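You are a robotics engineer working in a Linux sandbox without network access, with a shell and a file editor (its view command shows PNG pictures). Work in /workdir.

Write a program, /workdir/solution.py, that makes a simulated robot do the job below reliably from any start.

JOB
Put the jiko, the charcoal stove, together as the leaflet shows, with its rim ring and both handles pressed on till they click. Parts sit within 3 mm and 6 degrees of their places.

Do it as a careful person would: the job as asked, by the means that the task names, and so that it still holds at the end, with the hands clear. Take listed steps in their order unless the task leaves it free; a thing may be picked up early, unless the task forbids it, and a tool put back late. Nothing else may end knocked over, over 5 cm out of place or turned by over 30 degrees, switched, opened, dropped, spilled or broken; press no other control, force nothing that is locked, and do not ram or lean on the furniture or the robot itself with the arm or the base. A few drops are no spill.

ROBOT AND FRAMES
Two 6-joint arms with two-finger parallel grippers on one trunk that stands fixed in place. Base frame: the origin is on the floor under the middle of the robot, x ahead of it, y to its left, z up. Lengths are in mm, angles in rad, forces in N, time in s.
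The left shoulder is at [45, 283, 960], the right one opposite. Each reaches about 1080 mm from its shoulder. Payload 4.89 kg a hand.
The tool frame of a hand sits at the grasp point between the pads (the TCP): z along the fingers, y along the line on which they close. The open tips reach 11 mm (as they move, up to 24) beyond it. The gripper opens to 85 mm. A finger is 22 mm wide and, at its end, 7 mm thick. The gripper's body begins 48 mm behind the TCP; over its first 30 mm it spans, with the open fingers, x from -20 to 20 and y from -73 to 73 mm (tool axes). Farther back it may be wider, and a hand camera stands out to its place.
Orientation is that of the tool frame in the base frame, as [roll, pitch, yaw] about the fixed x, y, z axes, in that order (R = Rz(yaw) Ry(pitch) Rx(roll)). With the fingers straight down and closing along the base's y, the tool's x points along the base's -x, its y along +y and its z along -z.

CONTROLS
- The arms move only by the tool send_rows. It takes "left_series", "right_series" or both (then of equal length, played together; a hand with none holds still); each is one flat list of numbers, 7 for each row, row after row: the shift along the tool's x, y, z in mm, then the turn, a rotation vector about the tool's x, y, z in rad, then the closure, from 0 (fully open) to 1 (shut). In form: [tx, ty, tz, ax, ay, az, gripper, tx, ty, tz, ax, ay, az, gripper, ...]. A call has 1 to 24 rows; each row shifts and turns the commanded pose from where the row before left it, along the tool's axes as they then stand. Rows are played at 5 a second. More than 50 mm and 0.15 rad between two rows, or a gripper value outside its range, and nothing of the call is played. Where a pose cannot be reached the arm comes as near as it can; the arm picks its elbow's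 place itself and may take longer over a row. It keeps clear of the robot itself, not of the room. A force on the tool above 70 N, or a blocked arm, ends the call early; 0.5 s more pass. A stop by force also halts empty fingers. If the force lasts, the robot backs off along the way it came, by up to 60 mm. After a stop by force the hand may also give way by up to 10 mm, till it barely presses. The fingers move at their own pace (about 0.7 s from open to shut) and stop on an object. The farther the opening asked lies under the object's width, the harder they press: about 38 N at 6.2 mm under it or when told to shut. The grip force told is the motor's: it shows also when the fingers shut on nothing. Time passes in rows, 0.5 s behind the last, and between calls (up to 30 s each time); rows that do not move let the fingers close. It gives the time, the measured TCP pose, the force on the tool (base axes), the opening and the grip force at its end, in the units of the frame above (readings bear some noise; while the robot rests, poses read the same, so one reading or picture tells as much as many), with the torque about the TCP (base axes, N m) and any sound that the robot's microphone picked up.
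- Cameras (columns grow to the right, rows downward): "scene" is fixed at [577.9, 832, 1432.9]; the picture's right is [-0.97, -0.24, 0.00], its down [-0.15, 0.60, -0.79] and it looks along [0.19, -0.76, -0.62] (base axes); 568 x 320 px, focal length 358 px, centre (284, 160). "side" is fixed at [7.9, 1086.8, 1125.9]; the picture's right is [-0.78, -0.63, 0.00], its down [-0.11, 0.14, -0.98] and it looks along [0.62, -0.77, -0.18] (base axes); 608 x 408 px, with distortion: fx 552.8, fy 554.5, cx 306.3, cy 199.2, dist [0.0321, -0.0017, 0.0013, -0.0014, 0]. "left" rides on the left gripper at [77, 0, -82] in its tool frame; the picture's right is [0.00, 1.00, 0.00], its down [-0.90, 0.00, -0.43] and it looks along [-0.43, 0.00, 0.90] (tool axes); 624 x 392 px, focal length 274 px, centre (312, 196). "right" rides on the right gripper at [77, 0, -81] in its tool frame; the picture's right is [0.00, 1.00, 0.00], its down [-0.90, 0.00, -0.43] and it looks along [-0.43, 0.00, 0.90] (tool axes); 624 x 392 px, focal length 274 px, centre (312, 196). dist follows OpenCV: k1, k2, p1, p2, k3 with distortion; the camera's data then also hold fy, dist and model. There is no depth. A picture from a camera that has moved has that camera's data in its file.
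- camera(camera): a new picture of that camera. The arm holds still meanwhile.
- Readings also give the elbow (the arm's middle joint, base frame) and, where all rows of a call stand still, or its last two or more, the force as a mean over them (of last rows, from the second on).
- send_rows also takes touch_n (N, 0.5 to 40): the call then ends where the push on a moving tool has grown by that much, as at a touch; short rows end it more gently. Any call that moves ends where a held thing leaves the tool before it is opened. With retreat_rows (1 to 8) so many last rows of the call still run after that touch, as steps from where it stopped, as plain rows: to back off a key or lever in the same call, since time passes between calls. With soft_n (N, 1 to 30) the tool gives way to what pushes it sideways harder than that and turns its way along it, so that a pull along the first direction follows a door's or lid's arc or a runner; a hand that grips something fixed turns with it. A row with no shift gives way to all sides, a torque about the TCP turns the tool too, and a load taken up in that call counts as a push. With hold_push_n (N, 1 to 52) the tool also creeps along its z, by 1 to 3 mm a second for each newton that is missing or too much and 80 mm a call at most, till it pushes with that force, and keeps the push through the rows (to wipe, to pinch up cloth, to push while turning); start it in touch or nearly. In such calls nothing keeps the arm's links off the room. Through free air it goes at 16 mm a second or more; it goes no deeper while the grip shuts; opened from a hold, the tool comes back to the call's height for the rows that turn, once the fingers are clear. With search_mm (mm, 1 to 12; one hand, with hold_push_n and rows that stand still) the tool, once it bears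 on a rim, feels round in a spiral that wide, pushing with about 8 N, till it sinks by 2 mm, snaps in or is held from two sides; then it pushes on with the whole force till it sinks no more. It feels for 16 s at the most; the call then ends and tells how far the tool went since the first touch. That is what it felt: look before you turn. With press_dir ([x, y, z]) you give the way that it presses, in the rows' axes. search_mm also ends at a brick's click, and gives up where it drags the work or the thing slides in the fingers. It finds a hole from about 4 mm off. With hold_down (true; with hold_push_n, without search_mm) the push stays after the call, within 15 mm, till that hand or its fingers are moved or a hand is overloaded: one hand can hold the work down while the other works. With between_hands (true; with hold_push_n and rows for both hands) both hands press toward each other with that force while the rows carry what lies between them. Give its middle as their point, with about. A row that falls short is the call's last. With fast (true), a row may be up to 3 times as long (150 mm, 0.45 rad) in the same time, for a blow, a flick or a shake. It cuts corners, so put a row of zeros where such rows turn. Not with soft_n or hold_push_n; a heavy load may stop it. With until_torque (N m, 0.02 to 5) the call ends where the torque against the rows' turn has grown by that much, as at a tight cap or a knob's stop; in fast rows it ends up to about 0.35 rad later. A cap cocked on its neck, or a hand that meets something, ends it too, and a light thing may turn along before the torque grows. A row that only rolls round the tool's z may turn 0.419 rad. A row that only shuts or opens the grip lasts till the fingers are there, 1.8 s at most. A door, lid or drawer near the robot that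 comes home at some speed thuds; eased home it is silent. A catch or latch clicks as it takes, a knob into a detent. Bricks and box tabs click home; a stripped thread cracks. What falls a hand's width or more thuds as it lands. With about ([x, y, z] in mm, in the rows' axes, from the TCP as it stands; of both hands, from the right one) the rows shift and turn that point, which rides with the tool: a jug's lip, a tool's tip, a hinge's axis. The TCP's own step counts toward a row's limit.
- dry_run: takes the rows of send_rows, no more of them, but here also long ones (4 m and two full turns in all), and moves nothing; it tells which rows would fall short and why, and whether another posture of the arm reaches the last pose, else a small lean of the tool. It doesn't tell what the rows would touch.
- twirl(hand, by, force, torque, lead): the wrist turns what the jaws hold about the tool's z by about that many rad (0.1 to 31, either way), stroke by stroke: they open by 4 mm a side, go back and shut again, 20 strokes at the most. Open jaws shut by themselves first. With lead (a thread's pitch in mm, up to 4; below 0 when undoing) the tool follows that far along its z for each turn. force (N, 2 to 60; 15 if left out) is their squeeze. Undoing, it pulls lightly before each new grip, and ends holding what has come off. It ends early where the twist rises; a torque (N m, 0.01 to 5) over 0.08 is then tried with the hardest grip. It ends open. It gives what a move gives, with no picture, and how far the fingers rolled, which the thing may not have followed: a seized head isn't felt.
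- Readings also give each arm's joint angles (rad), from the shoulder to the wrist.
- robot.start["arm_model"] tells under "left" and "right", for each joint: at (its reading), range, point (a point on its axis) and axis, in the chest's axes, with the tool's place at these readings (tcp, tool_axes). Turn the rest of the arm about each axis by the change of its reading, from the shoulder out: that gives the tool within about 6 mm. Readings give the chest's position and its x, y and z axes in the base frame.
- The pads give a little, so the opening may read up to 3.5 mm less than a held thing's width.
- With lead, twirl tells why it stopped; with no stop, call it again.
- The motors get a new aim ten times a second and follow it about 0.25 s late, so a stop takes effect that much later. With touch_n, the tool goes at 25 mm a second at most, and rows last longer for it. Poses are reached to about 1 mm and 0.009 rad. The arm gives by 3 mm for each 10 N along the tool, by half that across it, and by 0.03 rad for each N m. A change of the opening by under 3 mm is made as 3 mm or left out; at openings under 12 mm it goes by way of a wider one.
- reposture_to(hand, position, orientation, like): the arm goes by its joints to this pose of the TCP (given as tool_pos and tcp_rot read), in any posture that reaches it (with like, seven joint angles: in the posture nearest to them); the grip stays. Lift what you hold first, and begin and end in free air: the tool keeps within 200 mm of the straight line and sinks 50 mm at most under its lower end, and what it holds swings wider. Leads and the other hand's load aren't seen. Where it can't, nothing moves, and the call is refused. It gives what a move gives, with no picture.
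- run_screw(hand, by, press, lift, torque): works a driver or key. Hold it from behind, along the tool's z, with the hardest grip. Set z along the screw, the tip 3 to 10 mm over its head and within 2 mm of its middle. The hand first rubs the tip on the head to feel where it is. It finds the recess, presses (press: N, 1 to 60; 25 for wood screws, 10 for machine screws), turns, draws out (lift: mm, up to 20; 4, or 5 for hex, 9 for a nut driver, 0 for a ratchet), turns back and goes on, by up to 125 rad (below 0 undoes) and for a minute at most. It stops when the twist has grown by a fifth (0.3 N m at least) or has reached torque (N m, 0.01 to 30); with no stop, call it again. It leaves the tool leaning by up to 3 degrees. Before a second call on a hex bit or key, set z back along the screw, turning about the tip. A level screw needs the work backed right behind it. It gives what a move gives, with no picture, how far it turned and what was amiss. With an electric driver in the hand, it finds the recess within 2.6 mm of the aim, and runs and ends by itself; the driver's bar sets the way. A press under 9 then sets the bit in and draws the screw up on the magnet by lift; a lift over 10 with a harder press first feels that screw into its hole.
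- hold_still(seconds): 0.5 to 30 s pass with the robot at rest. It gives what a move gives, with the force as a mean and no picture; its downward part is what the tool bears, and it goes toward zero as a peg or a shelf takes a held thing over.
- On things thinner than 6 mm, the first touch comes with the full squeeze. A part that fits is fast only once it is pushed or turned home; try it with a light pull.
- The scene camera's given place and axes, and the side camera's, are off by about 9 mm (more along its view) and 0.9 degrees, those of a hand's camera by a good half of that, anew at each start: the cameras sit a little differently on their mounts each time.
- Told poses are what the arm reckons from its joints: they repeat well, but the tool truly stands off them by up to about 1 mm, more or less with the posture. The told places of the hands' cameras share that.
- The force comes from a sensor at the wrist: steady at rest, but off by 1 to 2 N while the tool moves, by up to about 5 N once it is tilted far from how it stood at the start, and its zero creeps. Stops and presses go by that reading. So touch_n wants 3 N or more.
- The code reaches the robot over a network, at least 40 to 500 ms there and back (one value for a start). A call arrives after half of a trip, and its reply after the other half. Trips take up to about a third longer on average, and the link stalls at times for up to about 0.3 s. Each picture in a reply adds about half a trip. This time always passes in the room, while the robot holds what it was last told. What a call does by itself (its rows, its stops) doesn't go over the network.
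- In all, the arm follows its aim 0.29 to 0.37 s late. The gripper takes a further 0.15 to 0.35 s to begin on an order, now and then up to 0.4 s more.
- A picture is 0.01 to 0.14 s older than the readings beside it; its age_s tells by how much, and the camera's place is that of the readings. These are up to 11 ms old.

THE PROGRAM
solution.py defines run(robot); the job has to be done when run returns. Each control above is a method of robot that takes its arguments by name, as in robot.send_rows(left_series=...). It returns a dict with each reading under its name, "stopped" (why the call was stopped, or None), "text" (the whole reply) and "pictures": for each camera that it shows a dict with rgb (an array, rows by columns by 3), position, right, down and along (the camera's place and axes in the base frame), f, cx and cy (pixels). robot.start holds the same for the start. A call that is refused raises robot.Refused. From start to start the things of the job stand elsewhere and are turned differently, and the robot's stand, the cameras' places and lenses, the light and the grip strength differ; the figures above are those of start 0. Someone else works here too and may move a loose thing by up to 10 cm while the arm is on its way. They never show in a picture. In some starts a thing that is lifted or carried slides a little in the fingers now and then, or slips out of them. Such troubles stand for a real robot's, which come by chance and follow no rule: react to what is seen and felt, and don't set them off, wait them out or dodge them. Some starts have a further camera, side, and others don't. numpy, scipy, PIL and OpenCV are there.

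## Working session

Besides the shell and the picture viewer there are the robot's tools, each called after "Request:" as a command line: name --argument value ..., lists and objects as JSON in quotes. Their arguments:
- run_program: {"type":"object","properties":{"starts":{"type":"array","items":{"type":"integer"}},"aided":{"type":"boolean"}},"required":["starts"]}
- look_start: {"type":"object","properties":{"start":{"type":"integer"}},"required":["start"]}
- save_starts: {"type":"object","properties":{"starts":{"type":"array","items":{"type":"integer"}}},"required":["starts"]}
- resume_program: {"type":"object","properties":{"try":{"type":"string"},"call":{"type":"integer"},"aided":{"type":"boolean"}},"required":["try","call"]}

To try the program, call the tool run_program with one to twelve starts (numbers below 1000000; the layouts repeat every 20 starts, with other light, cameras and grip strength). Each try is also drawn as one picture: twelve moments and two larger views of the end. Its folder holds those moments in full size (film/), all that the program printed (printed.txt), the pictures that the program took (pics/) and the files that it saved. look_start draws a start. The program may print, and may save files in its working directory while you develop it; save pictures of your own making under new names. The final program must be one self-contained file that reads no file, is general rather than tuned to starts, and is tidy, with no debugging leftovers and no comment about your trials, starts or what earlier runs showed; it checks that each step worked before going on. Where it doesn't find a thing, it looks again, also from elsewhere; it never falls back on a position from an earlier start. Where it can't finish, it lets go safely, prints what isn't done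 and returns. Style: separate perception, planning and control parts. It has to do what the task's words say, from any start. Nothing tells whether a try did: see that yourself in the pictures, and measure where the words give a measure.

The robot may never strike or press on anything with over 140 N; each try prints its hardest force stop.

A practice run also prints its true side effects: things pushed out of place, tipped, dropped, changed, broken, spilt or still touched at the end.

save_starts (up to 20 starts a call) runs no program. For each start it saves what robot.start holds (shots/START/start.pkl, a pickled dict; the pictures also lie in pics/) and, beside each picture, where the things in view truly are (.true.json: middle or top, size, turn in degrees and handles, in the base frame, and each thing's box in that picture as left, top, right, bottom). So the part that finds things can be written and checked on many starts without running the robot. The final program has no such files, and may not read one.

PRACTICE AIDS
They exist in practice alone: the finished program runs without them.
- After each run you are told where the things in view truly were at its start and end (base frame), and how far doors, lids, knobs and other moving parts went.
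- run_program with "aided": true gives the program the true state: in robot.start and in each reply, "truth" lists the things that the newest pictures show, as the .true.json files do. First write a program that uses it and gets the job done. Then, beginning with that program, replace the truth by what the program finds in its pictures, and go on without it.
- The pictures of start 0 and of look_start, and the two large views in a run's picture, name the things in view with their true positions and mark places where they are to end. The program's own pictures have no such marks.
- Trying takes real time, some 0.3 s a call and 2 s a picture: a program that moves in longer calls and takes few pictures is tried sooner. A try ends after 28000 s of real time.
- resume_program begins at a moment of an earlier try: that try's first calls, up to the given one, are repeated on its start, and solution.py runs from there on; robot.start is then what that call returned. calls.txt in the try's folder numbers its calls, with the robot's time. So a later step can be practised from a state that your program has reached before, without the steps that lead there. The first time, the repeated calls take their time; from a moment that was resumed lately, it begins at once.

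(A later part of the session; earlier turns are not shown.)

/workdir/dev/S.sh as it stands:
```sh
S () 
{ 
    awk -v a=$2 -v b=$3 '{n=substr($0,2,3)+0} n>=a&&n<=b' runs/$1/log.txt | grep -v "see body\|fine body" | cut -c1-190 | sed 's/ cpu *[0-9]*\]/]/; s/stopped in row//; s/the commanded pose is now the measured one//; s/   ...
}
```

Request:
run_program --starts '[261,271,260,262,263,264,265,266,267,268,269,270]' --aided true

```text
start 261: the program ran to its end; ended at 901 s after 433 calls; force stops 0; side effects: none; picture: runs/018_start261/film.png
truly, at the start (base frame, mm): jiko body middle [776.0, 44.0, 799.0], turned -97.0 degrees; ash pan middle [850.0, -442.0, 766.0], turned -160.0 degrees; clay liner middle [817.0, -228.0, 786.0], turned -85.0 degrees; iron grate middle [665.0, -211.0, 764.0], turned -85.0 degrees; pot rest middle [651.0, 431.0, 781.0], turned -83.0 degrees; pot rest middle [661.0, 344.0, 781.0], turned -83.0 degrees; pot rest middle [671.0, 258.0, 781.0], turned -83.0 degrees; rim ring middle [789.0, 420.0, 763.0], turned 0.0 degrees; wooden handle middle [629.0, -308.0, 756.0], turned 110.0 degrees; wooden handle middle [719.0, -381.0, 756.0], turned -70.0 degrees; liner board middle [771.0, -278.0, 756.0], turned -85.0 degrees; rim board middle [780.0, 362.0, 756.0], turned -83.0 degrees
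truly, at the end (base frame, mm): jiko body middle [776.0, 44.0, 799.0], turned -97.0 degrees; ash pan middle [717.0, 50.0, 765.0], turned -97.0 degrees; clay liner middle [770.0, 44.0, 837.0], turned -46.0 degrees; iron grate middle [769.0, 44.0, 827.0], turned -69.0 degrees; pot rest middle [718.0, -23.0, 861.0], turned -126.0 degrees; pot rest middle [736.0, 123.0, 861.0], turned 113.0 degrees; pot rest middle [854.0, 35.0, 861.0], turned -6.0 degrees; rim ring middle [769.0, 45.0, 864.0], turned -6.0 degrees; wooden handle middle [754.0, -82.0, 844.0], turned 83.0 degrees; wooden handle middle [784.0, 172.0, 844.0], turned 83.0 degrees; rim board middle [780.0, 362.0, 756.0], turned -83.0 degrees

start 271: the program ran to its end; ended at 1040 s after 464 calls; force stops 0; side effects: none; picture: runs/018_start271/film.png
truly, at the start (base frame, mm): jiko body middle [825.0, 10.0, 799.0], turned -2.0 degrees; ash pan middle [828.0, -430.0, 768.0], turned -90.0 degrees; clay liner middle [830.0, -285.0, 786.0], turned -90.0 degrees; iron grate middle [680.0, -255.0, 764.0], turned -90.0 degrees; pot rest middle [676.0, 384.0, 781.0], turned -89.0 degrees; pot rest middle [677.0, 297.0, 781.0], turned -89.0 degrees; pot rest middle [678.0, 210.0, 781.0], turned -89.0 degrees; rim ring middle [845.0, 324.0, 763.0], turned -171.0 degrees; wooden handle middle [649.0, -377.0, 756.0], turned 137.0 degrees; wooden handle middle [703.0, -473.0, 754.0], turned -155.0 degrees; rim board middle [797.0, 302.0, 756.0], turned -89.0 degrees; liner board middle [780.0, -330.0, 756.0], turned -90.0 degrees
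truly, at the end (base frame, mm): jiko body middle [802.0, 1.0, 799.0], turned -89.0 degrees; ash pan middle [743.0, -1.0, 765.0], turned -89.0 degrees; clay liner middle [797.0, 0.0, 837.0], turned -61.0 degrees; iron grate middle [796.0, 1.0, 827.0], turned -76.0 degrees; pot rest middle [754.0, -74.0, 861.0], turned -119.0 degrees; pot rest middle [751.0, 74.0, 861.0], turned 121.0 degrees; pot rest middle [880.0, 2.0, 861.0], turned 1.0 degrees; rim ring middle [796.0, 1.0, 864.0], turned -170.0 degrees; wooden handle middle [798.0, -127.0, 844.0], turned 91.0 degrees; wooden handle middle [793.0, 129.0, 844.0], turned -89.0 degrees; liner board middle [780.0, -330.0, 756.0], turned -90.0 degrees
31 the body has been moved

start 260: the program ran to its end; ended at 864 s after 447 calls; force stops 0; side effects: none; picture: runs/018_start260/film.png
truly, at the start (base frame, mm): jiko body middle [911.0, 14.0, 799.0], turned -89.0 degrees; ash pan middle [718.0, -479.0, 759.0], turned -65.0 degrees; clay liner middle [880.0, -235.0, 786.0], turned -90.0 degrees; iron grate middle [690.0, -181.0, 764.0], turned -5.0 degrees; pot rest middle [709.0, 440.0, 781.0], turned -89.0 degrees; pot rest middle [711.0, 353.0, 781.0], turned -89.0 degrees; pot rest middle [712.0, 266.0, 781.0], turned -89.0 degrees; rim ring middle [872.0, 321.0, 763.0], turned 108.0 degrees; wooden handle middle [889.0, -379.0, 756.0], turned 81.0 degrees; wooden handle middle [862.0, -475.0, 747.0], turned -7.0 degrees; rim board middle [831.0, 358.0, 756.0], turned -89.0 degrees
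truly, at the end (base frame, mm): jiko body middle [854.0, 42.0, 799.0], turned -90.0 degrees; ash pan middle [795.0, 43.0, 765.0], turned -90.0 degrees; clay liner middle [849.0, 42.0, 837.0], turned -59.0 degrees; iron grate middle [847.0, 42.0, 827.0], turned -20.0 degrees; pot rest middle [805.0, -31.0, 861.0], turned -120.0 degrees; pot rest middle [805.0, 115.0, 861.0], turned 119.0 degrees; pot rest middle [933.0, 42.0, 861.0], turned -1.0 degrees; rim ring middle [847.0, 42.0, 864.0], turned 94.0 degrees; wooden handle middle [847.0, -86.0, 844.0], turned 90.0 degrees; wooden handle middle [848.0, 170.0, 844.0], turned -90.0 degrees; rim board middle [831.0, 358.0, 756.0], turned -89.0 degrees

start 262: the program ran to its end; ended at 1093 s after 505 calls; force stops 0; side effects: none; picture: runs/018_start262/film.png
truly, at the start (base frame, mm): jiko body middle [910.0, -50.0, 799.0], turned -87.0 degrees; ash pan middle [878.0, -478.0, 768.0], turned -91.0 degrees; clay liner middle [880.0, -335.0, 786.0], turned -90.0 degrees; iron grate middle [686.0, -274.0, 764.0], turned 169.0 degrees; pot rest middle [719.0, 344.0, 781.0], turned -93.0 degrees; pot rest middle [714.0, 257.0, 781.0], turned -93.0 degrees; pot rest middle [709.0, 171.0, 781.0], turned -93.0 degrees; rim ring middle [875.0, 325.0, 763.0], turned 24.0 degrees; wooden handle middle [744.0, -529.0, 754.0], turned 131.0 degrees; wooden handle middle [826.0, -542.0, 752.0], turned 92.0 degrees; rim board middle [834.0, 253.0, 756.0], turned -93.0 degrees; liner board middle [830.0, -380.0, 756.0], turned -90.0 degrees
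truly, at the end (base frame, mm): jiko body middle [853.0, -39.0, 799.0], turned -91.0 degrees; ash pan middle [794.0, -39.0, 765.0], turned -91.0 degrees; clay liner middle [845.0, -39.0, 837.0], turned -93.0 degrees; iron grate middle [846.0, -38.0, 827.0], turned -177.0 degrees; pot rest middle [803.0, -111.0, 861.0], turned -121.0 degrees; pot rest middle [804.0, 35.0, 861.0], turned 119.0 degrees; pot rest middle [931.0, -40.0, 861.0], turned 0.0 degrees; rim ring middle [846.0, -39.0, 864.0], turned -8.0 degrees; wooden handle middle [845.0, -167.0, 844.0], turned -90.0 degrees; wooden handle middle [847.0, 89.0, 844.0], turned -91.0 degrees; liner board middle [830.0, -380.0, 756.0], turned -90.0 degrees
106 the clay liner left the right hand
430 the handle left the right hand

start 263: the program ran to its end; ended at 1018 s after 475 calls; force stops 0; side effects: none; picture: runs/018_start263/film.png
truly, at the start (base frame, mm): jiko body middle [875.0, -73.0, 799.0], turned -90.0 degrees; ash pan middle [845.0, -528.0, 767.0], turned 70.0 degrees; clay liner middle [850.0, -349.0, 786.0], turned 94.0 degrees; iron grate middle [680.0, -305.0, 764.0], turned -90.0 degrees; pot rest middle [644.0, 344.0, 781.0], turned -84.0 degrees; pot rest middle [653.0, 258.0, 781.0], turned -84.0 degrees; pot rest middle [663.0, 171.0, 781.0], turned -84.0 degrees; rim ring middle [821.0, 297.0, 763.0], turned 44.0 degrees; wooden handle middle [645.0, -441.0, 756.0], turned 148.0 degrees; wooden handle middle [672.0, -571.0, 747.0], turned 4.0 degrees; rim board middle [772.0, 275.0, 756.0], turned -84.0 degrees; liner board middle [780.0, -380.0, 756.0], turned -90.0 degrees; red plug middle [998.0, 395.0, 746.0], turned 55.0 degrees; red plug middle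 [998.0, 433.0, 746.0], turned -84.0 degrees
truly, at the end (base frame, mm): jiko body middle [806.0, -19.0, 799.0], turned -91.0 degrees; ash pan middle [747.0, -19.0, 765.0], turned -91.0 degrees; clay liner middle [800.0, -19.0, 837.0], turned 130.0 degrees; iron grate middle [799.0, -19.0, 827.0], turned -66.0 degrees; pot rest middle [756.0, -92.0, 861.0], turned -120.0 degrees; pot rest middle [758.0, 55.0, 861.0], turned 119.0 degrees; pot rest middle [885.0, -20.0, 861.0], turned 0.0 degrees; rim ring middle [800.0, -19.0, 864.0], turned 15.0 degrees; wooden handle middle [798.0, -147.0, 844.0], turned -90.0 degrees; wooden handle middle [801.0, 109.0, 844.0], turned 90.0 degrees; liner board middle [780.0, -380.0, 756.0], turned -90.0 degrees

start 264: the program ran to its end; ended at 1051 s after 463 calls; force stops 0; side effects: none; picture: runs/018_start264/film.png
truly, at the start (base frame, mm): jiko body middle [862.0, -25.0, 799.0], turned -90.0 degrees; ash pan middle [828.0, -430.0, 768.0], turned -90.0 degrees; clay liner middle [830.0, -285.0, 786.0], turned -90.0 degrees; iron grate middle [651.0, -172.0, 762.0], turned -144.0 degrees; pot rest middle [667.0, 380.0, 781.0], turned -94.0 degrees; pot rest middle [661.0, 293.0, 781.0], turned -94.0 degrees; pot rest middle [655.0, 206.0, 781.0], turned -94.0 degrees; rim ring middle [828.0, 235.0, 763.0], turned -5.0 degrees; wooden handle middle [804.0, -522.0, 747.0], turned 150.0 degrees; wooden handle middle [657.0, -370.0, 780.0], turned -168.0 degrees; liner board middle [780.0, -330.0, 756.0], turned -90.0 degrees
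truly, at the end (base frame, mm): jiko body middle [806.0, 7.0, 799.0], turned -91.0 degrees; ash pan middle [746.0, 9.0, 765.0], turned -91.0 degrees; clay liner middle [799.0, 8.0, 837.0], turned -65.0 degrees; iron grate middle [798.0, 6.0, 827.0], turned -128.0 degrees; pot rest middle [755.0, -66.0, 861.0], turned -120.0 degrees; pot rest middle [757.0, 81.0, 861.0], turned 119.0 degrees; pot rest middle [884.0, 7.0, 861.0], turned -1.0 degrees; rim ring middle [799.0, 7.0, 864.0], turned -11.0 degrees; wooden handle middle [800.0, 135.0, 844.0], turned -91.0 degrees; wooden handle middle [798.0, -121.0, 844.0], turned -91.0 degrees; liner board middle [780.0, -330.0, 756.0], turned -90.0 degrees
59 the ash pan left the right hand

start 265: the program ran to its end; ended at 906 s after 447 calls; force stops 0; side effects: none; picture: runs/018_start265/film.png
truly, at the start (base frame, mm): jiko body middle [871.0, 36.0, 799.0], turned -3.0 degrees; ash pan middle [878.0, -380.0, 768.0], turned -90.0 degrees; clay liner middle [880.0, -235.0, 786.0], turned -90.0 degrees; iron grate middle [706.0, -190.0, 764.0], turned 176.0 degrees; pot rest middle [710.0, 419.0, 781.0], turned -92.0 degrees; pot rest middle [706.0, 332.0, 781.0], turned -92.0 degrees; pot rest middle [703.0, 245.0, 781.0], turned -92.0 degrees; rim ring middle [872.0, 284.0, 763.0], turned 173.0 degrees; wooden handle middle [792.0, -450.0, 750.0], turned -140.0 degrees; wooden handle middle [745.0, -346.0, 756.0], turned 14.0 degrees; liner board middle [830.0, -280.0, 756.0], turned -90.0 degrees; rim board middle [827.0, 330.0, 756.0], turned -92.0 degrees
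truly, at the end (base frame, mm): jiko body middle [853.0, 39.0, 799.0], turned -90.0 degrees; ash pan middle [793.0, 39.0, 765.0], turned -90.0 degrees; clay liner middle [848.0, 39.0, 837.0], turned -65.0 degrees; iron grate middle [846.0, 39.0, 827.0], turned -167.0 degrees; pot rest middle [804.0, -34.0, 861.0], turned -120.0 degrees; pot rest middle [804.0, 113.0, 861.0], turned 119.0 degrees; pot rest middle [932.0, 39.0, 861.0], turned 0.0 degrees; rim ring middle [847.0, 39.0, 864.0], turned 164.0 degrees; wooden handle middle [847.0, 167.0, 844.0], turned -90.0 degrees; wooden handle middle [846.0, -89.0, 844.0], turned 90.0 degrees

start 266: the program ran to its end; ended at 1039 s after 458 calls; force stops 0; side effects: none; picture: runs/018_start266/film.png
truly, at the start (base frame, mm): jiko body middle [848.0, 36.0, 799.0], turned 8.0 degrees; ash pan middle [891.0, -375.0, 768.0], turned -89.0 degrees; clay liner middle [892.0, -230.0, 786.0], turned -89.0 degrees; iron grate middle [713.0, -183.0, 764.0], turned -69.0 degrees; pot rest middle [698.0, 432.0, 781.0], turned -92.0 degrees; pot rest middle [695.0, 345.0, 781.0], turned -92.0 degrees; pot rest middle [693.0, 258.0, 781.0], turned -92.0 degrees; rim ring middle [859.0, 319.0, 763.0], turned -53.0 degrees; wooden handle middle [714.0, -433.0, 752.0], turned -67.0 degrees; wooden handle middle [867.0, -463.0, 747.0], turned 109.0 degrees
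truly, at the end (base frame, mm): jiko body middle [852.0, 38.0, 799.0], turned -89.0 degrees; ash pan middle [792.0, 36.0, 765.0], turned -89.0 degrees; clay liner middle [846.0, 38.0, 837.0], turned -46.0 degrees; iron grate middle [845.0, 37.0, 827.0], turned -49.0 degrees; pot rest middle [803.0, -37.0, 861.0], turned -119.0 degrees; pot rest middle [801.0, 110.0, 861.0], turned 121.0 degrees; pot rest middle [930.0, 39.0, 861.0], turned 1.0 degrees; rim ring middle [845.0, 38.0, 864.0], turned -100.0 degrees; wooden handle middle [847.0, -90.0, 844.0], turned -89.0 degrees; wooden handle middle [843.0, 166.0, 844.0], turned -89.0 degrees; rim board middle [815.0, 345.0, 756.0], turned -92.0 degrees
31 the body has been moved

start 267: the program ran to its end; ended at 842 s after 445 calls; force stops 0; side effects: none; picture: runs/018_start267/film.png
truly, at the start (base frame, mm): jiko body middle [930.0, -110.0, 799.0], turned -93.0 degrees; ash pan middle [887.0, -601.0, 765.0], turned -18.0 degrees; clay liner middle [891.0, -386.0, 786.0], turned -91.0 degrees; iron grate middle [719.0, -276.0, 763.0], turned -155.0 degrees; pot rest middle [720.0, 274.0, 781.0], turned -91.0 degrees; pot rest middle [718.0, 187.0, 781.0], turned -91.0 degrees; pot rest middle [715.0, 100.0, 781.0], turned -91.0 degrees; rim ring middle [905.0, 198.0, 763.0], turned -79.0 degrees; wooden handle middle [688.0, -580.0, 752.0], turned -74.0 degrees; wooden handle middle [758.0, -480.0, 756.0], turned 168.0 degrees; liner board middle [840.0, -430.0, 756.0], turned -91.0 degrees; rim board middle [838.0, 187.0, 756.0], turned -91.0 degrees
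truly, at the end (base frame, mm): jiko body middle [859.0, -92.0, 799.0], turned -90.0 degrees; ash pan middle [800.0, -92.0, 765.0], turned -90.0 degrees; clay liner middle [852.0, -92.0, 837.0], turned -53.0 degrees; iron grate middle [853.0, -91.0, 827.0], turned -142.0 degrees; pot rest middle [810.0, -165.0, 861.0], turned -120.0 degrees; pot rest middle [810.0, -18.0, 861.0], turned 120.0 degrees; pot rest middle [937.0, -92.0, 861.0], turned 0.0 degrees; rim ring middle [853.0, -92.0, 864.0], turned -112.0 degrees; wooden handle middle [853.0, 36.0, 844.0], turned -90.0 degrees; wooden handle middle [853.0, -220.0, 844.0], turned -89.0 degrees; liner board middle [840.0, -430.0, 756.0], turned -91.0 degrees

start 268: the program ran to its end; ended at 1037 s after 473 calls; force stops 0; side effects: none; picture: runs/018_start268/film.png
truly, at the start (base frame, mm): jiko body middle [877.0, -9.0, 799.0], turned 2.0 degrees; ash pan middle [867.0, -442.0, 768.0], turned -97.0 degrees; clay liner middle [886.0, -298.0, 786.0], turned -97.0 degrees; iron grate middle [741.0, -251.0, 764.0], turned -97.0 degrees; pot rest middle [697.0, 370.0, 781.0], turned -83.0 degrees; pot rest middle [708.0, 284.0, 781.0], turned -83.0 degrees; pot rest middle [719.0, 198.0, 781.0], turned -83.0 degrees; rim ring middle [868.0, 386.0, 763.0], turned 62.0 degrees; wooden handle middle [724.0, -354.0, 782.0], turned -97.0 degrees; wooden handle middle [728.0, -468.0, 753.0], turned 90.0 degrees; rim board middle [827.0, 303.0, 756.0], turned -83.0 degrees
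truly, at the end (base frame, mm): jiko body middle [863.0, 2.0, 799.0], turned -89.0 degrees; ash pan middle [804.0, 1.0, 765.0], turned -89.0 degrees; clay liner middle [856.0, 2.0, 837.0], turned -70.0 degrees; iron grate middle [856.0, 2.0, 827.0], turned -74.0 degrees; pot rest middle [814.0, -72.0, 861.0], turned -119.0 degrees; pot rest middle [813.0, 75.0, 861.0], turned 120.0 degrees; pot rest middle [942.0, 3.0, 861.0], turned 1.0 degrees; rim ring middle [857.0, 2.0, 864.0], turned 22.0 degrees; wooden handle middle [858.0, -126.0, 844.0], turned -90.0 degrees; wooden handle middle [855.0, 130.0, 844.0], turned 91.0 degrees
138 the grate left the right hand

start 269: the program ran to its end; ended at 1017 s after 440 calls; force stops 0; side effects: none; picture: runs/018_start269/film.png
truly, at the start (base frame, mm): jiko body middle [820.0, 124.0, 799.0], turned -2.0 degrees; ash pan middle [828.0, -330.0, 768.0], turned -90.0 degrees; clay liner middle [830.0, -185.0, 786.0], turned -90.0 degrees; iron grate middle [642.0, -76.0, 762.0], turned -1.0 degrees; pot rest middle [658.0, 485.0, 781.0], turned -92.0 degrees; pot rest middle [655.0, 398.0, 781.0], turned -92.0 degrees; pot rest middle [651.0, 311.0, 781.0], turned -92.0 degrees; rim ring middle [840.0, 402.0, 763.0], turned 12.0 degrees; wooden handle middle [702.0, -430.0, 747.0], turned 163.0 degrees; wooden handle middle [647.0, -349.0, 756.0], turned -174.0 degrees; rim board middle [775.0, 397.0, 756.0], turned -92.0 degrees; liner board middle [780.0, -230.0, 756.0], turned -90.0 degrees
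truly, at the end (base frame, mm): jiko body middle [804.0, 100.0, 799.0], turned -89.0 degrees; ash pan middle [743.0, 99.0, 765.0], turned -90.0 degrees; clay liner middle [796.0, 100.0, 837.0], turned -65.0 degrees; iron grate middle [797.0, 100.0, 827.0], turned 16.0 degrees; pot rest middle [756.0, 25.0, 861.0], turned -119.0 degrees; pot rest middle [754.0, 172.0, 861.0], turned 121.0 degrees; pot rest middle [882.0, 100.0, 861.0], turned 1.0 degrees; rim ring middle [797.0, 100.0, 864.0], turned -29.0 degrees; wooden handle middle [796.0, 228.0, 844.0], turned -90.0 degrees; wooden handle middle [799.0, -28.0, 844.0], turned 90.0 degrees; rim board middle [775.0, 397.0, 756.0], turned -92.0 degrees

start 270: the program ran to its end; ended at 987 s after 448 calls; force stops 0; side effects: none; picture: runs/018_start270/film.png
truly, at the start (base frame, mm): jiko body middle [865.0, 28.0, 799.0], turned -86.0 degrees; ash pan middle [805.0, -474.0, 764.0], turned -16.0 degrees; clay liner middle [858.0, -242.0, 786.0], turned -7.0 degrees; iron grate middle [646.0, -177.0, 764.0], turned 7.0 degrees; pot rest middle [647.0, 436.0, 781.0], turned -87.0 degrees; pot rest middle [652.0, 349.0, 781.0], turned -87.0 degrees; pot rest middle [657.0, 262.0, 781.0], turned -87.0 degrees; rim ring middle [837.0, 396.0, 763.0], turned -14.0 degrees; wooden handle middle [671.0, -356.0, 770.0], turned -90.0 degrees; wooden handle middle [628.0, -444.0, 751.0], turned 103.0 degrees; rim board middle [772.0, 359.0, 756.0], turned -87.0 degrees; liner board middle [780.0, -280.0, 756.0], turned -90.0 degrees
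truly, at the end (base frame, mm): jiko body middle [806.0, 40.0, 799.0], turned -90.0 degrees; ash pan middle [746.0, 40.0, 765.0], turned -91.0 degrees; clay liner middle [800.0, 40.0, 837.0], turned 19.0 degrees; iron grate middle [799.0, 41.0, 827.0], turned 25.0 degrees; pot rest middle [757.0, -34.0, 861.0], turned -120.0 degrees; pot rest middle [756.0, 114.0, 861.0], turned 120.0 degrees; pot rest middle [885.0, 41.0, 861.0], turned -1.0 degrees; rim ring middle [799.0, 40.0, 864.0], turned -45.0 degrees; wooden handle middle [799.0, -88.0, 844.0], turned -90.0 degrees; wooden handle middle [799.0, 168.0, 844.0], turned 90.0 degrees; rim board middle [772.0, 360.0, 756.0], turned -86.0 degrees
```

```bash
cd /workdir && python dev/fin.py 018; grep -h heard runs/018*/log.txt | grep -v "heard None\|heard snap" | cut -c1-200; for d in runs/018*; do echo $d $(grep -c "heard snap" $d/log.txt); done; grep -h SETBACK runs/018*/log.txt; grep -A0 "let_go" runs/018*/log.txt | grep "remaining" | grep "w1[6-9]\|w2[0-1]\|w7" | cut -c1-160
```

```text
018_start260   pan(-1.0,1.5,0|0) line(0.0,2.0,0|0) grat(-0.0,-0.0,0|0) ring(-0.0,-0.0,0|0) rest(-0.6,0.5,0|0) rest(0.6,0.5,0|0) rest(0.0,1.0,0|2) hand(-0.2,-0.0,0|0) hand(0.2,1.0,0|0)
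018_start261   pan(1.3,1.2,0|0) line(0.8,1.0,0|0) grat(0.9,0.0,0|0) ring(-0.1,-0.1,0|0) rest(0.0,0.1,0|0) rest(0.1,0.2,0|0) rest(-0.5,0.5,0|0) hand(-0.4,0.5,0|0) hand(0.2,-0.7,0|0)
018_start262   pan(1.0,1.5,0|0) line(0.1,-1.0,0|0) grat(-0.9,-0.1,0|0) ring(0.1,-0.0,0|0) rest(-0.8,0.7,0|0) rest(0.4,-0.8,0|0) rest(-0.4,-0.0,0|0) hand(-0.1,1.2,0|0) hand(0.3,-1.3,0|0)
018_start263   pan(1.0,1.0,0|0) line(0.1,0.5,0|0) grat(0.1,-0.5,0|0) ring(0.1,0.5,0|0) rest(0.2,0.2,0|0) rest(0.4,-0.3,0|0) rest(-0.4,0.5,0|0) hand(-0.1,0.7,0|0) hand(0.3,-0.8,0|0)
018_start264   pan(-1.0,0.4,0|0) line(-0.9,-0.1,0|0) grat(1.1,-1.0,0|0) ring(0.1,-0.0,0|0) rest(0.2,-0.3,0|0) rest(0.4,-0.8,0|0) rest(-1.4,-0.1,0|0) hand(0.3,-1.3,0|0) hand(-0.1,1.2,0|0)
018_start265   pan(-0.0,-0.0,0|0) line(0.0,1.5,0|0) grat(-0.0,-0.5,0|0) ring(0.0,0.5,0|0) rest(-0.6,-0.0,0|0) rest(-0.4,-0.0,0|0) rest(0.0,0.5,0|0) hand(0.2,0.5,0|0) hand(-0.2,-0.5,0|0)
018_start266   pan(1.0,0.4,0|0) line(-0.0,1.0,0|0) grat(0.9,-0.1,0|0) ring(-0.1,-0.0,0|0) rest(0.6,-0.9,0|0) rest(0.8,-0.3,0|0) rest(0.4,-0.0,0|0) hand(-0.2,-0.3,0|0) hand(0.1,0.2,0|0)
018_start267   pan(-0.0,1.0,0|0) line(-0.0,-0.5,0|0) grat(-1.0,0.5,0|0) ring(0.0,0.5,0|0) rest(-0.6,-0.0,0|0) rest(-0.4,-0.0,0|0) rest(-0.0,-0.5,0|0) hand(0.2,0.5,0|0) hand(-0.2,0.5,0|0)
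018_start268   pan(0.0,0.9,0|0) line(-0.1,-0.5,0|0) grat(-0.1,-0.5,0|0) ring(-0.1,0.5,0|0) rest(-0.4,-1.3,0|2) rest(-0.2,0.2,0|0) rest(0.4,0.5,0|2) hand(-0.3,-0.8,0|0) hand(0.1,0.7,0|0)
018_start269   pan(-0.0,-0.6,0|0) line(-0.1,-1.0,0|0) grat(-0.1,-0.0,0|0) ring(-0.1,-0.0,0|0) rest(0.6,0.1,0|0) rest(0.8,0.7,0|0) rest(1.4,-0.1,0|0) hand(0.1,1.2,0|0) hand(-0.2,-0.3,0|0)
018_start270   pan(-0.0,0.5,0|0) line(0.0,1.0,0|0) grat(-1.0,-0.0,0|0) ring(-0.0,-0.0,0|0) rest(0.4,0.5,0|0) rest(-0.4,-0.5,0|0) rest(-1.0,1.0,0|2) hand(-0.2,-0.0,0|0) hand(0.2,-0.0,0|0)
018_start271   pan(1.0,0.9,0|0) line(1.0,1.4,0|0) grat(-0.1,0.5,0|0) ring(-0.1,0.5,0|0) rest(0.6,-0.4,0|0) rest(-0.2,-0.8,0|0) rest(0.4,-0.5,0|0) hand(-0.2,0.2,0|0) hand(0.1,-0.3,0|0)
[430   931s cpu  90]        stopped in row 14 (right hand): the held thing left the tool; the commanded pose is now the measured one | heard thud r [ 750.3 -194.5  883.6] F[ 0.8 -0.7  0.8] w0.0
[138   315s cpu  43]        stopped in row 6 (right hand): the held thing left the tool; the commanded pose is now the measured one | heard thud r [ 737.5 -252.1  928.5] F[0.1 0.  0.4] w0.0
runs/018_start260 3
runs/018_start261 3
runs/018_start262 3
runs/018_start263 3
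runs/018_start264 3
runs/018_start265 3
runs/018_start266 3
runs/018_start267 3
runs/018_start268 3
runs/018_start269 3
runs/018_start270 3
runs/018_start271 3
[106   250s cpu  46]   SETBACK the clay liner left the right hand
[430   931s cpu  90]   SETBACK the handle left the right hand
[ 59   141s cpu  30]   SETBACK the ash pan left the right hand
[ 31    84s cpu  27]   SETBACK the body has been moved
[138   315s cpu  43]   SETBACK the grate left the right hand
[ 31    88s cpu  32]   SETBACK the body has been moved
runs/018_start260/log.txt:[116   248s cpu  44]   let_go r [776.   -0.7 885.9] F[ 1.2  0.4 -4.9] w16.6 remaining 15.0
runs/018_start260/log.txt:[246   485s cpu  63]   let_go l [955.3  42.9 898. ] F[-4.6 -1.1 -0.4] w7.9 remaining -0.3
runs/018_start260/log.txt:[285   558s cpu  67]   let_go l [792.1 138.4 901.1] F[-0.3  0.4  0.5] w7.9 remaining 1.0
runs/018_start260/log.txt:[322   628s cpu  70]   let_go l [792.1 -54.  901.8] F[-0.1  0.3  0.9] w7.9 remaining 1.0
runs/018_start260/log.txt:[369   714s cpu  73]   let_go r [847.  -95.5 872. ] F[ 0.3 -0.2  3.6] w79.9 remaining 0.9
runs/018_start260/log.txt:[401   771s cpu  75]   let_go r [ 737.7 -261.9  897.2] F[-0.6  0.2  1. ] w79.9 remaining 34.0
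runs/018_start260/log.txt:[430   820s cpu  76]   let_go l [848.9 178.6 879.9] F[-2.1 -1.7  2.7] w19.4 remaining 0.3
runs/018_start261/log.txt:[102   238s cpu  49]   let_go r [700.8  -1.2 884.8] F[-0.7  1.4 -4.1] w16.1 remaining 15.7
runs/018_start261/log.txt:[140   307s cpu  54]   let_go r [768.8  45.2 846.9] F[-0.1  0.  -1.2] w16.1 remaining 0.6
runs/018_start261/log.txt:[239   522s cpu  71]   let_go l [876.6  31.5 899.1] F[1.1 1.1 1.7] w7.9 remaining 0.7
runs/018_start261/log.txt:[275   592s cpu  75]   let_go l [724.8 148.7 899.7] F[ 0.3 -0.2  1. ] w7.9 remaining 1.0
runs/018_start261/log.txt:[313   666s cpu  78]   let_go l [701.  -46.4 899.3] F[ 0.1 -0.8  1.4] w7.9 remaining 0.9
runs/018_start261/log.txt:[358   748s cpu  82]   let_go r [752.7 -90.4 870.5] F[-0.9  3.1  5.5] w79.9 remaining 0.6
runs/018_start261/log.txt:[390   811s cpu  84]   let_go r [ 689.9 -172.   894.1] F[-0.1  1.6 -2.4] w79.9 remaining 36.7
runs/018_start261/log.txt:[416   855s cpu  87]   let_go l [784.7 181.  880.5] F[-1.9 -0.5  6.3] w19.7 remaining 0.7
runs/018_start262/log.txt:[139   315s cpu  54]   let_go r [765.  -51.  884.4] F[ 1.   0.  -6.7] w16.0 remaining 14.3
runs/018_start262/log.txt:[176   392s cpu  64]   let_go r [843.7 -35.4 846. ] F[ 0.3 -0.4 -1.7] w16.0 remaining 0.8
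runs/018_start262/log.txt:[408   882s cpu  88]   let_go l [ 834.2 -169.7  876.1] F[-0.7 -0.5  7.3] w19.6 remaining 0.2
runs/018_start262/log.txt:[456   986s cpu  93]   let_go l [ 767.2 -243.5  888.7] F[ 0.   0.4 -0.2] w19.6 remaining 36.4
runs/018_start262/log.txt:[487  1046s cpu  95]   let_go r [839.1  88.3 879.6] F[-0.7  0.2  4.3] w19.9 remaining -0.0
runs/018_start263/log.txt:[116   257s cpu  39]   let_go r [723.  -52.4 885.4] F[ 0.4  1.7 -3.4] w16.3 remaining 11.6
runs/018_start263/log.txt:[157   340s cpu  44]   let_go r [799.3 -19.2 847.4] F[-0.5  0.7 -2.2] w16.0 remaining 1.0
runs/018_start263/log.txt:[393   834s cpu  70]   let_go l [ 789.2 -150.5  877.8] F[ 0.6 -1.   6.4] w19.5 remaining 0.1
runs/018_start263/log.txt:[456   977s cpu  75]   let_go l [801.6 110.2 880.5] F[-1.4  0.4  4.1] w19.5 remaining -1.9
runs/018_start264/log.txt:[132   304s cpu  47]   let_go r [726.4 -31.5 884.4] F[ 0.6  3.6 -4.4] w16.1 remaining 15.0
runs/018_start264/log.txt:[268   613s cpu  69]   let_go l [907.4   6.6 906.2] F[-0.7 -0.8  1.7] w7.9 remaining 0.8
runs/018_start264/log.txt:[304   685s cpu  72]   let_go l [742.7 104.9 899.6] F[ 0.4 -1.1  1.6] w7.9 remaining 0.2
runs/018_start264/log.txt:[342   766s cpu  75]   let_go l [741.5 -89.6 899.8] F[-0.1 -1.   2. ] w7.9 remaining 0.9
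runs/018_start264/log.txt:[385   870s cpu  78]   let_go r [ 797.7 -120.2  878.8] F[ 2.6  1.8 10.6] w19.6 remaining -1.7
runs/018_start264/log.txt:[445   998s cpu  82]   let_go l [799.9 143.  878.5] F[-1.8 -0.5  7.6] w19.6 remaining 0.2
runs/018_start265/log.txt:[120   254s cpu  40]   let_go r [774.8  -0.5 884.4] F[ 0.7  0.6 -3.7] w16.0 remaining 14.0
runs/018_start265/log.txt:[156   325s cpu  48]   let_go l [842.6  38.8 846.6] F[-0.1  0.6 -1.7] w16.0 remaining 1.2
runs/018_start265/log.txt:[430   862s cpu  76]   let_go l [846.6 174.4 879.1] F[-1.5  1.1  3.5] w19.8 remaining 0.6
runs/018_start266/log.txt:[120   293s cpu  46]   let_go r [778.2 -16.  885.4] F[ 2.9  2.1 -4.4] w16.8 remaining 9.7
runs/018_start266/log.txt:[157   372s cpu  53]   let_go l [844.4  35.2 847.6] F[-0.4 -0.4  1.5] w16.0 remaining 0.4
runs/018_start266/log.txt:[441   986s cpu  81]   let_go l [844.7 169.5 881.2] F[ 2.  -2.7  5.9] w19.5 remaining -0.9
runs/018_start267/log.txt:[111   235s cpu  39]   let_go r [ 775.6 -126.4  885.3] F[-1.2 -0.3 -4.8] w16.0 remaining 8.8
runs/018_start267/log.txt:[428   801s cpu  71]   let_go l [852.9  43.3 877.9] F[-0.3  0.3  3.5] w19.5 remaining 0.0
runs/018_start268/log.txt:[116   271s cpu  39]   let_go r [784.8 -40.  885. ] F[ 0.9  0.4 -3.3] w16.0 remaining 15.1
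runs/018_start268/log.txt:[171   382s cpu  47]   let_go r [854.   -0.4 846.6] F[-0.4  0.5 -1.1] w16.0 remaining 1.7
runs/018_start268/log.txt:[392   861s cpu  69]   let_go r [ 858.8 -129.3  877.7] F[-3.3  1.5 11.9] w19.5 remaining -1.2
runs/018_start268/log.txt:[455   990s cpu  73]   let_go l [854.8 138.2 878.2] F[0.1 1.5 5.1] w19.5 remaining -0.5
runs/018_start269/log.txt:[110   280s cpu  40]   let_go r [717.3  84.7 883.5] F[-0.7 -0.3 -6.5] w16.0 remaining 14.6
runs/018_start269/log.txt:[147   360s cpu  48]   let_go l [796.5  99.7 847.4] F[ 0.4  0.1 -2.5] w16.0 remaining 0.8
runs/018_start269/log.txt:[423   967s cpu  75]   let_go l [794.6 234.8 877.2] F[-2.6 -1.3  7.2] w19.6 remaining 0.5
runs/018_start270/log.txt:[151   352s cpu  49]   let_go l [798.3  40.9 847.5] F[ 0.4 -0.4 -2.2] w16.1 remaining 1.3
runs/018_start270/log.txt:[251   573s cpu  65]   let_go l [906.4  42.8 896.7] F[-1.5 -0.8  6.4] w7.9 remaining -0.8
runs/018_start270/log.txt:[289   646s cpu  67]   let_go l [741.8 136.7 900.5] F[ 0.5 -0.3  1.1] w7.9 remaining 1.0
runs/018_start270/log.txt:[325   728s cpu  70]   let_go l [743.1 -56.1 900.2] F[ 0.7 -0.8  1.2] w7.9 remaining 0.8
runs/018_start270/log.txt:[429   934s cpu  77]   let_go l [798.7 177.1 878.9] F[-0.7 -0.1  6.5] w19.6 remaining -0.4
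runs/018_start271/log.txt:[131   312s cpu  51]   let_go r [723.3 -42.7 884.5] F[ 1.2  0.2 -4.9] w16.5 remaining 15.2
runs/018_start271/log.txt:[387   862s cpu  81]   let_go r [ 798.1 -136.9  869.3] F[2.4 2.6 3.4] w79.9 remaining -0.0
runs/018_start271/log.txt:[447   990s cpu  85]   let_go l [791.9 132.5 879.6] F[-1.2 -0.6  5.6] w19.7 remaining -0.7
```

View /workdir/runs/018_start262/film.png

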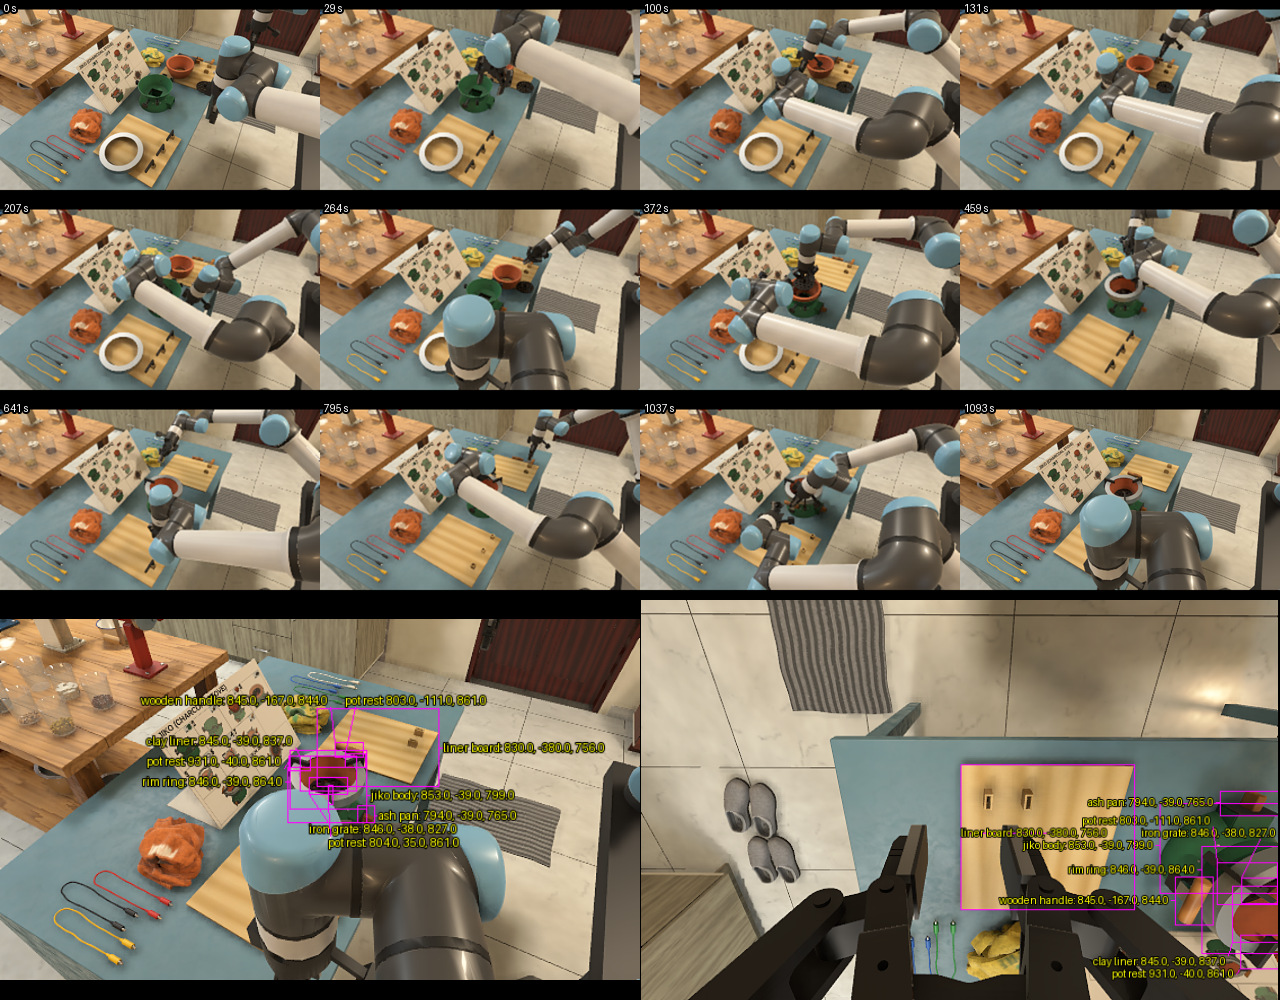

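```bash
cd /workdir && grep -A3 " push 8.0" runs/018*/log.txt | cut -c1-210 | sed 's/runs.018_start//; s/log.txt//; s/ cpu *[0-9]*\]/]/' | head -90
```

```text
260/:[ 72   157s]   push 8.0 remaining 132.4
260/-[ 73   170s]     pushed: remaining 52.0 [665.7  42.8 781.8] [ 0.2 -0.3 -1.6]
260/-[ 74   174s]   push 4.0 remaining -1.2
260/-[ 75   175s]     pushed: remaining -1.4 [719.1  42.2 782.2] [-4.  -0.5 -2.5]
--
260/:[245   476s]   push 8.0 remaining 16.8
260/-[246   485s]        stopped in row 2 (left hand): it sank and bears again, or is held from two sides; the commanded pose is now the measured one | heard None l [955.3  42.9 898
260/-[246   485s]     pushed: remaining -0.3 [955.3  42.9 898. ] [-4.6 -1.1 -0.4]
260/-[246   485s]   let_go l [955.3  42.9 898. ] F[-4.6 -1.1 -0.4] w7.9 remaining -0.3
--
261/:[ 59   141s]   push 8.0 remaining 131.3
261/-[ 60   154s]     pushed: remaining 52.1 [593.5  64.4 780.3] [-1.2  2.8  0.1]
261/-[ 61   156s]        stopped in row 10 (right hand): TOUCH | heard None r [626.6  60.7 780.5] F[ 0.8  0.2 -0.6] w13.9
261/-[ 62   158s]   push 4.0 remaining -1.0
--
262/:[ 79   182s]   push 8.0 remaining 131.9
262/-[ 80   195s]     pushed: remaining 52.4 [662.1 -37.6 781.3] [ 0.2  0.2 -1.7]
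262/-[ 81   199s]   push 4.0 remaining -1.8
262/-[ 82   200s]     pushed: remaining -1.8 [716.4 -38.1 781.5] [-4.9  0.8 -0.8]
--
263/:[446   957s]   push 8.0 remaining 18.4
263/-[447   966s]        stopped in row 2 (left hand): it sank and bears again, or is held from two sides; the commanded pose is now the measured one | heard None l [802.6 110.  882
263/-[447   966s]     pushed: remaining -0.3 [802.6 110.  882.1] [-0.1 -0.6 -0.2]
263/-[447   966s]   press 
--
264/:[ 92   212s]   push 8.0 remaining 132.4
264/-[ 93   225s]     pushed: remaining 52.4 [616.7   9.8 783.6] [-0.7  2.  -1.7]
264/-[ 94   229s]        stopped in row 15 (right hand): TOUCH | heard None r [669.9   8.8 783.1] F[-2.3  2.  -0.9] w13.9
264/-[ 94   229s]   push 4.0 remaining -0.8
--
264/:[378   842s]   push 8.0 remaining 19.0
264/-[379   862s]     pushed: remaining -0.3 [ 796.9 -120.7  880.2] [0.1 5.3 7. ]
264/-[381   865s]   press 
264/-[383   867s]        None | heard snap r [ 797.7 -120.3  878.8] F[ 3.1  3.7 13.9] w19.6
--
266/:[ 80   192s]   push 8.0 remaining 131.5
266/-[ 81   205s]     pushed: remaining 51.3 [668.5  33.2 781.8] [ 0.   0.6 -0.6]
266/-[ 82   208s]   push 4.0 remaining -0.9
266/-[ 83   210s]     pushed: remaining -1.0 [720.9  34.1 782.6] [-2.8  1.9 -0.1]
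--
266/:[432   968s]   push 8.0 remaining 17.9
266/-[433   976s]        stopped in row 2 (left hand): it sank and bears again, or is held from two sides; the commanded pose is now the measured one | heard None l [845.6 170.6 882
266/-[433   976s]     pushed: remaining 0.4 [845.6 170.6 882.5] [ 0.  -1.6  0.5]
266/-[433   976s]   press 
--
267/:[ 72   150s]   push 8.0 remaining 135.6
267/-[ 73   167s]     pushed: remaining 55.7 [668.6 -91.3 785.3] [-1.1 -0.4 -1.1]
267/-[ 74   171s]   push 4.0 remaining -0.5
267/-[ 75   172s]     pushed: remaining -0.3 [724.6 -91.7 787. ] [-2.5 -0.2  0. ]
--
268/:[ 75   175s]   push 8.0 remaining 131.7
268/-[ 76   188s]     pushed: remaining 51.7 [674.8  -0.2 782.8] [ 0.3  1.1 -0.5]
268/-[ 77   192s]   push 4.0 remaining -1.2
268/-[ 78   193s]     pushed: remaining -1.2 [727.7  -0.1 783.1] [-6.7  0.3 -0.7]
--
268/:[272   597s]   push 8.0 remaining 21.4
268/-[273   604s]        stopped in row 2 (left hand): it sank and bears again, or is held from two sides; the commanded pose is now the measured one | heard None l [960.3   3.7 894
268/-[273   604s]     pushed: remaining 0.9 [960.3   3.7 894.9] [-2.2  0.3  1.6]
268/-[273   604s]   let_go l [960.3   3.7 894.9] F[-2.2  0.3  1.6] w8.0 remaining 0.9
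--
268/:[344   743s]   push 8.0 remaining 17.0
268/-[345   762s]     pushed: remaining 0.1 [ 794.9 -106.9  893.4] [ 3.  -0.4  8.8]
268/-[347   764s]   let_go r [ 794.9 -106.9  893.4] F[-0.7 -0.9  9.7] w8.0 remaining 0.1
268/-[350   772s]   check 
--
268/:[384   832s]   push 8.0 remaining 20.4
268/-[385   852s]     pushed: remaining -0.1 [ 860.9 -129.3  878.9] [-14.8  -1.5  10.1]
268/-[387   855s]   press 
268/-[389   858s]        None | heard snap r [ 859.6 -129.5  877.9] F[-9.4 -0.2 15.3] w19.5
--
269/:[ 75   188s]   push 8.0 remaining 134.9
269/-[ 76   201s]     pushed: remaining 55.6 [618.4  97.6 781.1] [-0.8  0.2 -1. ]
269/-[ 77   205s]   push 4.0 remaining -1.8
269/-[ 78   207s]     pushed: remaining -2.7 [676.7  98.1 781.6] [-1.1 -0.3 -0.6]
--
270/:[ 74   174s]   push 8.0 remaining 132.2
270/-[ 75   187s]     pushed: remaining 52.1 [622.9  40.7 783.3] [-0.3  0.2 -0.9]
270/-[ 76   191s]        stopped in row 15 (right hand): TOUCH | heard None r [675.2  41.  782.7] F[-1.  -0.7 -0.2] w13.9
270/-[ 76   191s]   push 4.0 remaining -0.2
--
270/:[248   552s]   push 8.0 remaining 17.4
270/-[249   570s]     pushed: remaining -0.8 [906.4  43.2 896.7] [-0.3 -3.6  5.1]
270/-[251   573s]   let_go l [906.4  42.8 896.7] F[-1.5 -0.8  6.4] w7.9 remaining -0.8
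270/-[254   581s]   check 
--
271/:[ 91   218s]   push 8.0 remaining 133.7
271/-[ 92   231s]     pushed: remaining 53.8 [617.1  -3.8 781.8] [-0.1  0.5 -2. ]
271/-[ 93   235s]        stopped in row 15 (right hand): TOUCH | heard None r [671.7  -3.1 781.7] F[-1.   0.4 -0.3] w14.0
271/-[ 93   235s]   push 4.0 remaining -0.8
--
```

```bash
cd /workdir && grep -h "    see " runs/018*/log.txt | python -c "
import sys,re,collections,numpy as np
D=collections.defaultdict(list)
for l in sys.stdin:
    m=re.search(r'see (.{10}) (.*) moved',l)
    if not m: continue
    tr=[tuple(map(float,t.split('/'))) for t in m.group(2).split()]
    if tr: D[m.group(1)].append(max(tr))
for k,v in D.items():
    v=np.array(v); print(k,len(v),'support pct',np.percentile(v[:,0],[0,2,10,50]).round(),'share pct',np.percentile(v[:,1],[0,2,10,50]).round(2))
"; grep -c "survey" runs/018*/log.txt; grep -c "find_body" runs/018*/log.txt;  grep "END rss" runs/018*/log.txt
```

```text
body       409 support pct [-483.   54.  101.  181.] share pct [0.11 0.78 0.82 0.88]
ash pan    87 support pct [ 7. 11. 17. 79.] share pct [0.53 0.57 0.69 0.83]
clay liner 76 support pct [-114.  136.  185.  385.] share pct [0.32 0.71 0.76 0.83]
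grate      75 support pct [ 45.  49.  60. 116.] share pct [0.72 0.77 0.86 0.92]
rim ring   84 support pct [ 75.  82.  95. 278.] share pct [0.76 0.79 0.81 0.9 ]
pot rest   252 support pct [ 0. 15. 24. 82.] share pct [0.45 0.77 0.82 0.91]
handle     161 support pct [28. 33. 40. 74.] share pct [0.72 0.75 0.8  0.87]
runs/018_start260/log.txt:1
runs/018_start261/log.txt:1
runs/018_start262/log.txt:1
runs/018_start263/log.txt:1
runs/018_start264/log.txt:1
runs/018_start265/log.txt:1
runs/018_start266/log.txt:1
runs/018_start267/log.txt:1
runs/018_start268/log.txt:1
runs/018_start269/log.txt:1
runs/018_start270/log.txt:1
runs/018_start271/log.txt:1
runs/018_start260/log.txt:0
runs/018_start261/log.txt:0
runs/018_start262/log.txt:0
runs/018_start263/log.txt:0
runs/018_start264/log.txt:0
runs/018_start265/log.txt:0
runs/018_start266/log.txt:0
runs/018_start267/log.txt:0
runs/018_start268/log.txt:0
runs/018_start269/log.txt:0
runs/018_start270/log.txt:0
runs/018_start271/log.txt:1
runs/018_start260/log.txt:[447   864s cpu  82] END rss 282
runs/018_start261/log.txt:[433   901s cpu  92] END rss 292
runs/018_start262/log.txt:[505  1093s cpu 101] END rss 278
runs/018_start263/log.txt:[475  1018s cpu  80] END rss 285
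runs/018_start264/log.txt:[463  1051s cpu  89] END rss 295
runs/018_start265/log.txt:[447   906s cpu  82] END rss 285
runs/018_start266/log.txt:[458  1039s cpu  86] END rss 294
runs/018_start267/log.txt:[445   842s cpu  76] END rss 281
runs/018_start268/log.txt:[473  1037s cpu  79] END rss 283
runs/018_start269/log.txt:[440  1017s cpu  81] END rss 287
runs/018_start270/log.txt:[448   987s cpu  83] END rss 292
runs/018_start271/log.txt:[464  1040s cpu  92] END rss 297
```

```bash
cd /workdir && . dev/S.sh; S 018_start260 60 80; echo; S 018_start265 62 84; echo; S 018_start268 380 393; echo;  S 018_start270 244 256
```

```text
[ 60 132s] see ash pan 21/0.84 moved 0.9mm 0.6d err [-2. -1.9 1.9] yaw -1 tilt 1/0
[ 60 132s] insert r [719.6 42.5 783.1] lean 15 slack 0.72
[ 60 132s] aim 
[ 64 141s] see ash pan 68/0.85 moved 0.8mm 0.5d err [-1.5 -1.5 1. ] yaw -0 tilt 1/1
[ 64 141s] fine ash pan moved 1.3mm 0.4d err [-2.1 -0.7 1.7] yaw -0 tilt 1/1 
[ 69 152s] see ash pan 107/0.69 158/0.73 moved 1.8mm 0.3d err [-0.6 -0.1 0.9] yaw -0 tilt 0/1
[ 69 152s] fine ash pan moved 1.0mm 0.6d err [-0.6 -0.1 1.9] yaw -0 tilt 0/1 
[ 71 156s] aimed [576.9 43.4 782.2] remaining 140.8
[ 72 157s] 6 (right hand): TOUCH | heard None r [585.3 44. 781.8] F[ 0.5 -0.4 -1.8] w14.0
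[ 72 157s] push 8.0 remaining 132.4
[ 73 170s] pushed: remaining 52.0 [665.7 42.8 781.8] [ 0.2 -0.3 -1.6]
[ 74 174s] push 4.0 remaining -1.2
[ 75 175s] pushed: remaining -1.4 [719.1 42.2 782.2] [-4. -0.5 -2.5]
[ 76 176s] 1 (right hand): TOUCH | heard None r [719.1 42.2 782.2] F[-3. 0.2 -1.5] w14.0
[ 79 179s] let_go r [718.9 42.3 782.1] F[-0.8 -0.5 -1.4] w14.0 remaining -1.2

[ 62 139s] see ash pan 15/0.76 moved 2.0mm 1.4d err [-1.1 -1.2 1. ] yaw -1 tilt 2/0
[ 62 139s] insert r [722.8 39.3 782.2] lean 1 slack 0.77
[ 62 139s] aim 
[ 67 149s] see ash pan 25/0.64 47/0.72 moved 1.3mm 1.6d err [-2.1 -0.1 1.5] yaw -0 tilt 2/3
[ 67 149s] fine ash pan moved 1.0mm 0.8d err [-1.4 0.4 1.2] yaw -0 tilt 1/3 
[ 75 164s] see ash pan 209/0.86 moved 0.7mm 1.5d err [-0.6 1.1 0.6] yaw 0 tilt 1/2
[ 75 164s] fine ash pan moved 0.9mm 0.2d err [-0.5 0.7 -0.2] yaw 0 tilt 1/2 
[ 79 170s] aimed [580.8 40.8 781.9] remaining 141.7
[ 82 182s] push 4.0 remaining -0.3
[ 83 183s] pushed: remaining -0.3 [722.8 39.3 782.7] [-3.4 -0.8 -3. ]
[ 84 184s] 2 (right hand): TOUCH | heard None r [722.9 39.3 782.7] F[-2.2 0.2 -1. ] w14.1
[ 84 184s] let_go r [722.9 39.3 782.7] F[-2.2 0.2 -1. ] w14.1 remaining -0.4

[383 831s] aimed [ 857.6 -130. 904.9] remaining 25.9
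[384 832s] 5 (right hand): TOUCH | heard None r [ 858.1 -130.1 899.4] F[0.3 0. 2.2] w19.5
[384 832s] push 8.0 remaining 20.4
[385 852s] pushed: remaining -0.1 [ 860.9 -129.3 878.9] [-14.8 -1.5 10.1]
[387 855s] press 
[389 858s] None | heard snap r [ 859.6 -129.5 877.9] F[-9.4 -0.2 15.3] w19.5
[390 859s] clicked True
[392 861s] let_go r [ 858.8 -129.3 877.7] F[-3.3 1.5 11.9] w19.5 remaining -1.2

[244 545s] see pot rest 94/0.90 moved 0.6mm 0.2d err [-0.6 0.5 1. ] yaw 0 tilt 0/0
[244 545s] fine pot rest moved 0.5mm 0.2d err [-0.3 0.6 1.3] yaw 0 tilt 0/0 
[247 550s] aimed [904.7 40. 921.4] remaining 23.9
[248 552s] 5 (left hand): TOUCH | heard None l [904.6 40.2 914.9] F[ 0.3 0.1 -2. ] w7.9
[248 552s] push 8.0 remaining 17.4
[249 570s] pushed: remaining -0.8 [906.4 43.2 896.7] [-0.3 -3.6 5.1]
[251 573s] let_go l [906.4 42.8 896.7] F[-1.5 -0.8 6.4] w7.9 remaining -0.8
[254 581s] check 
```

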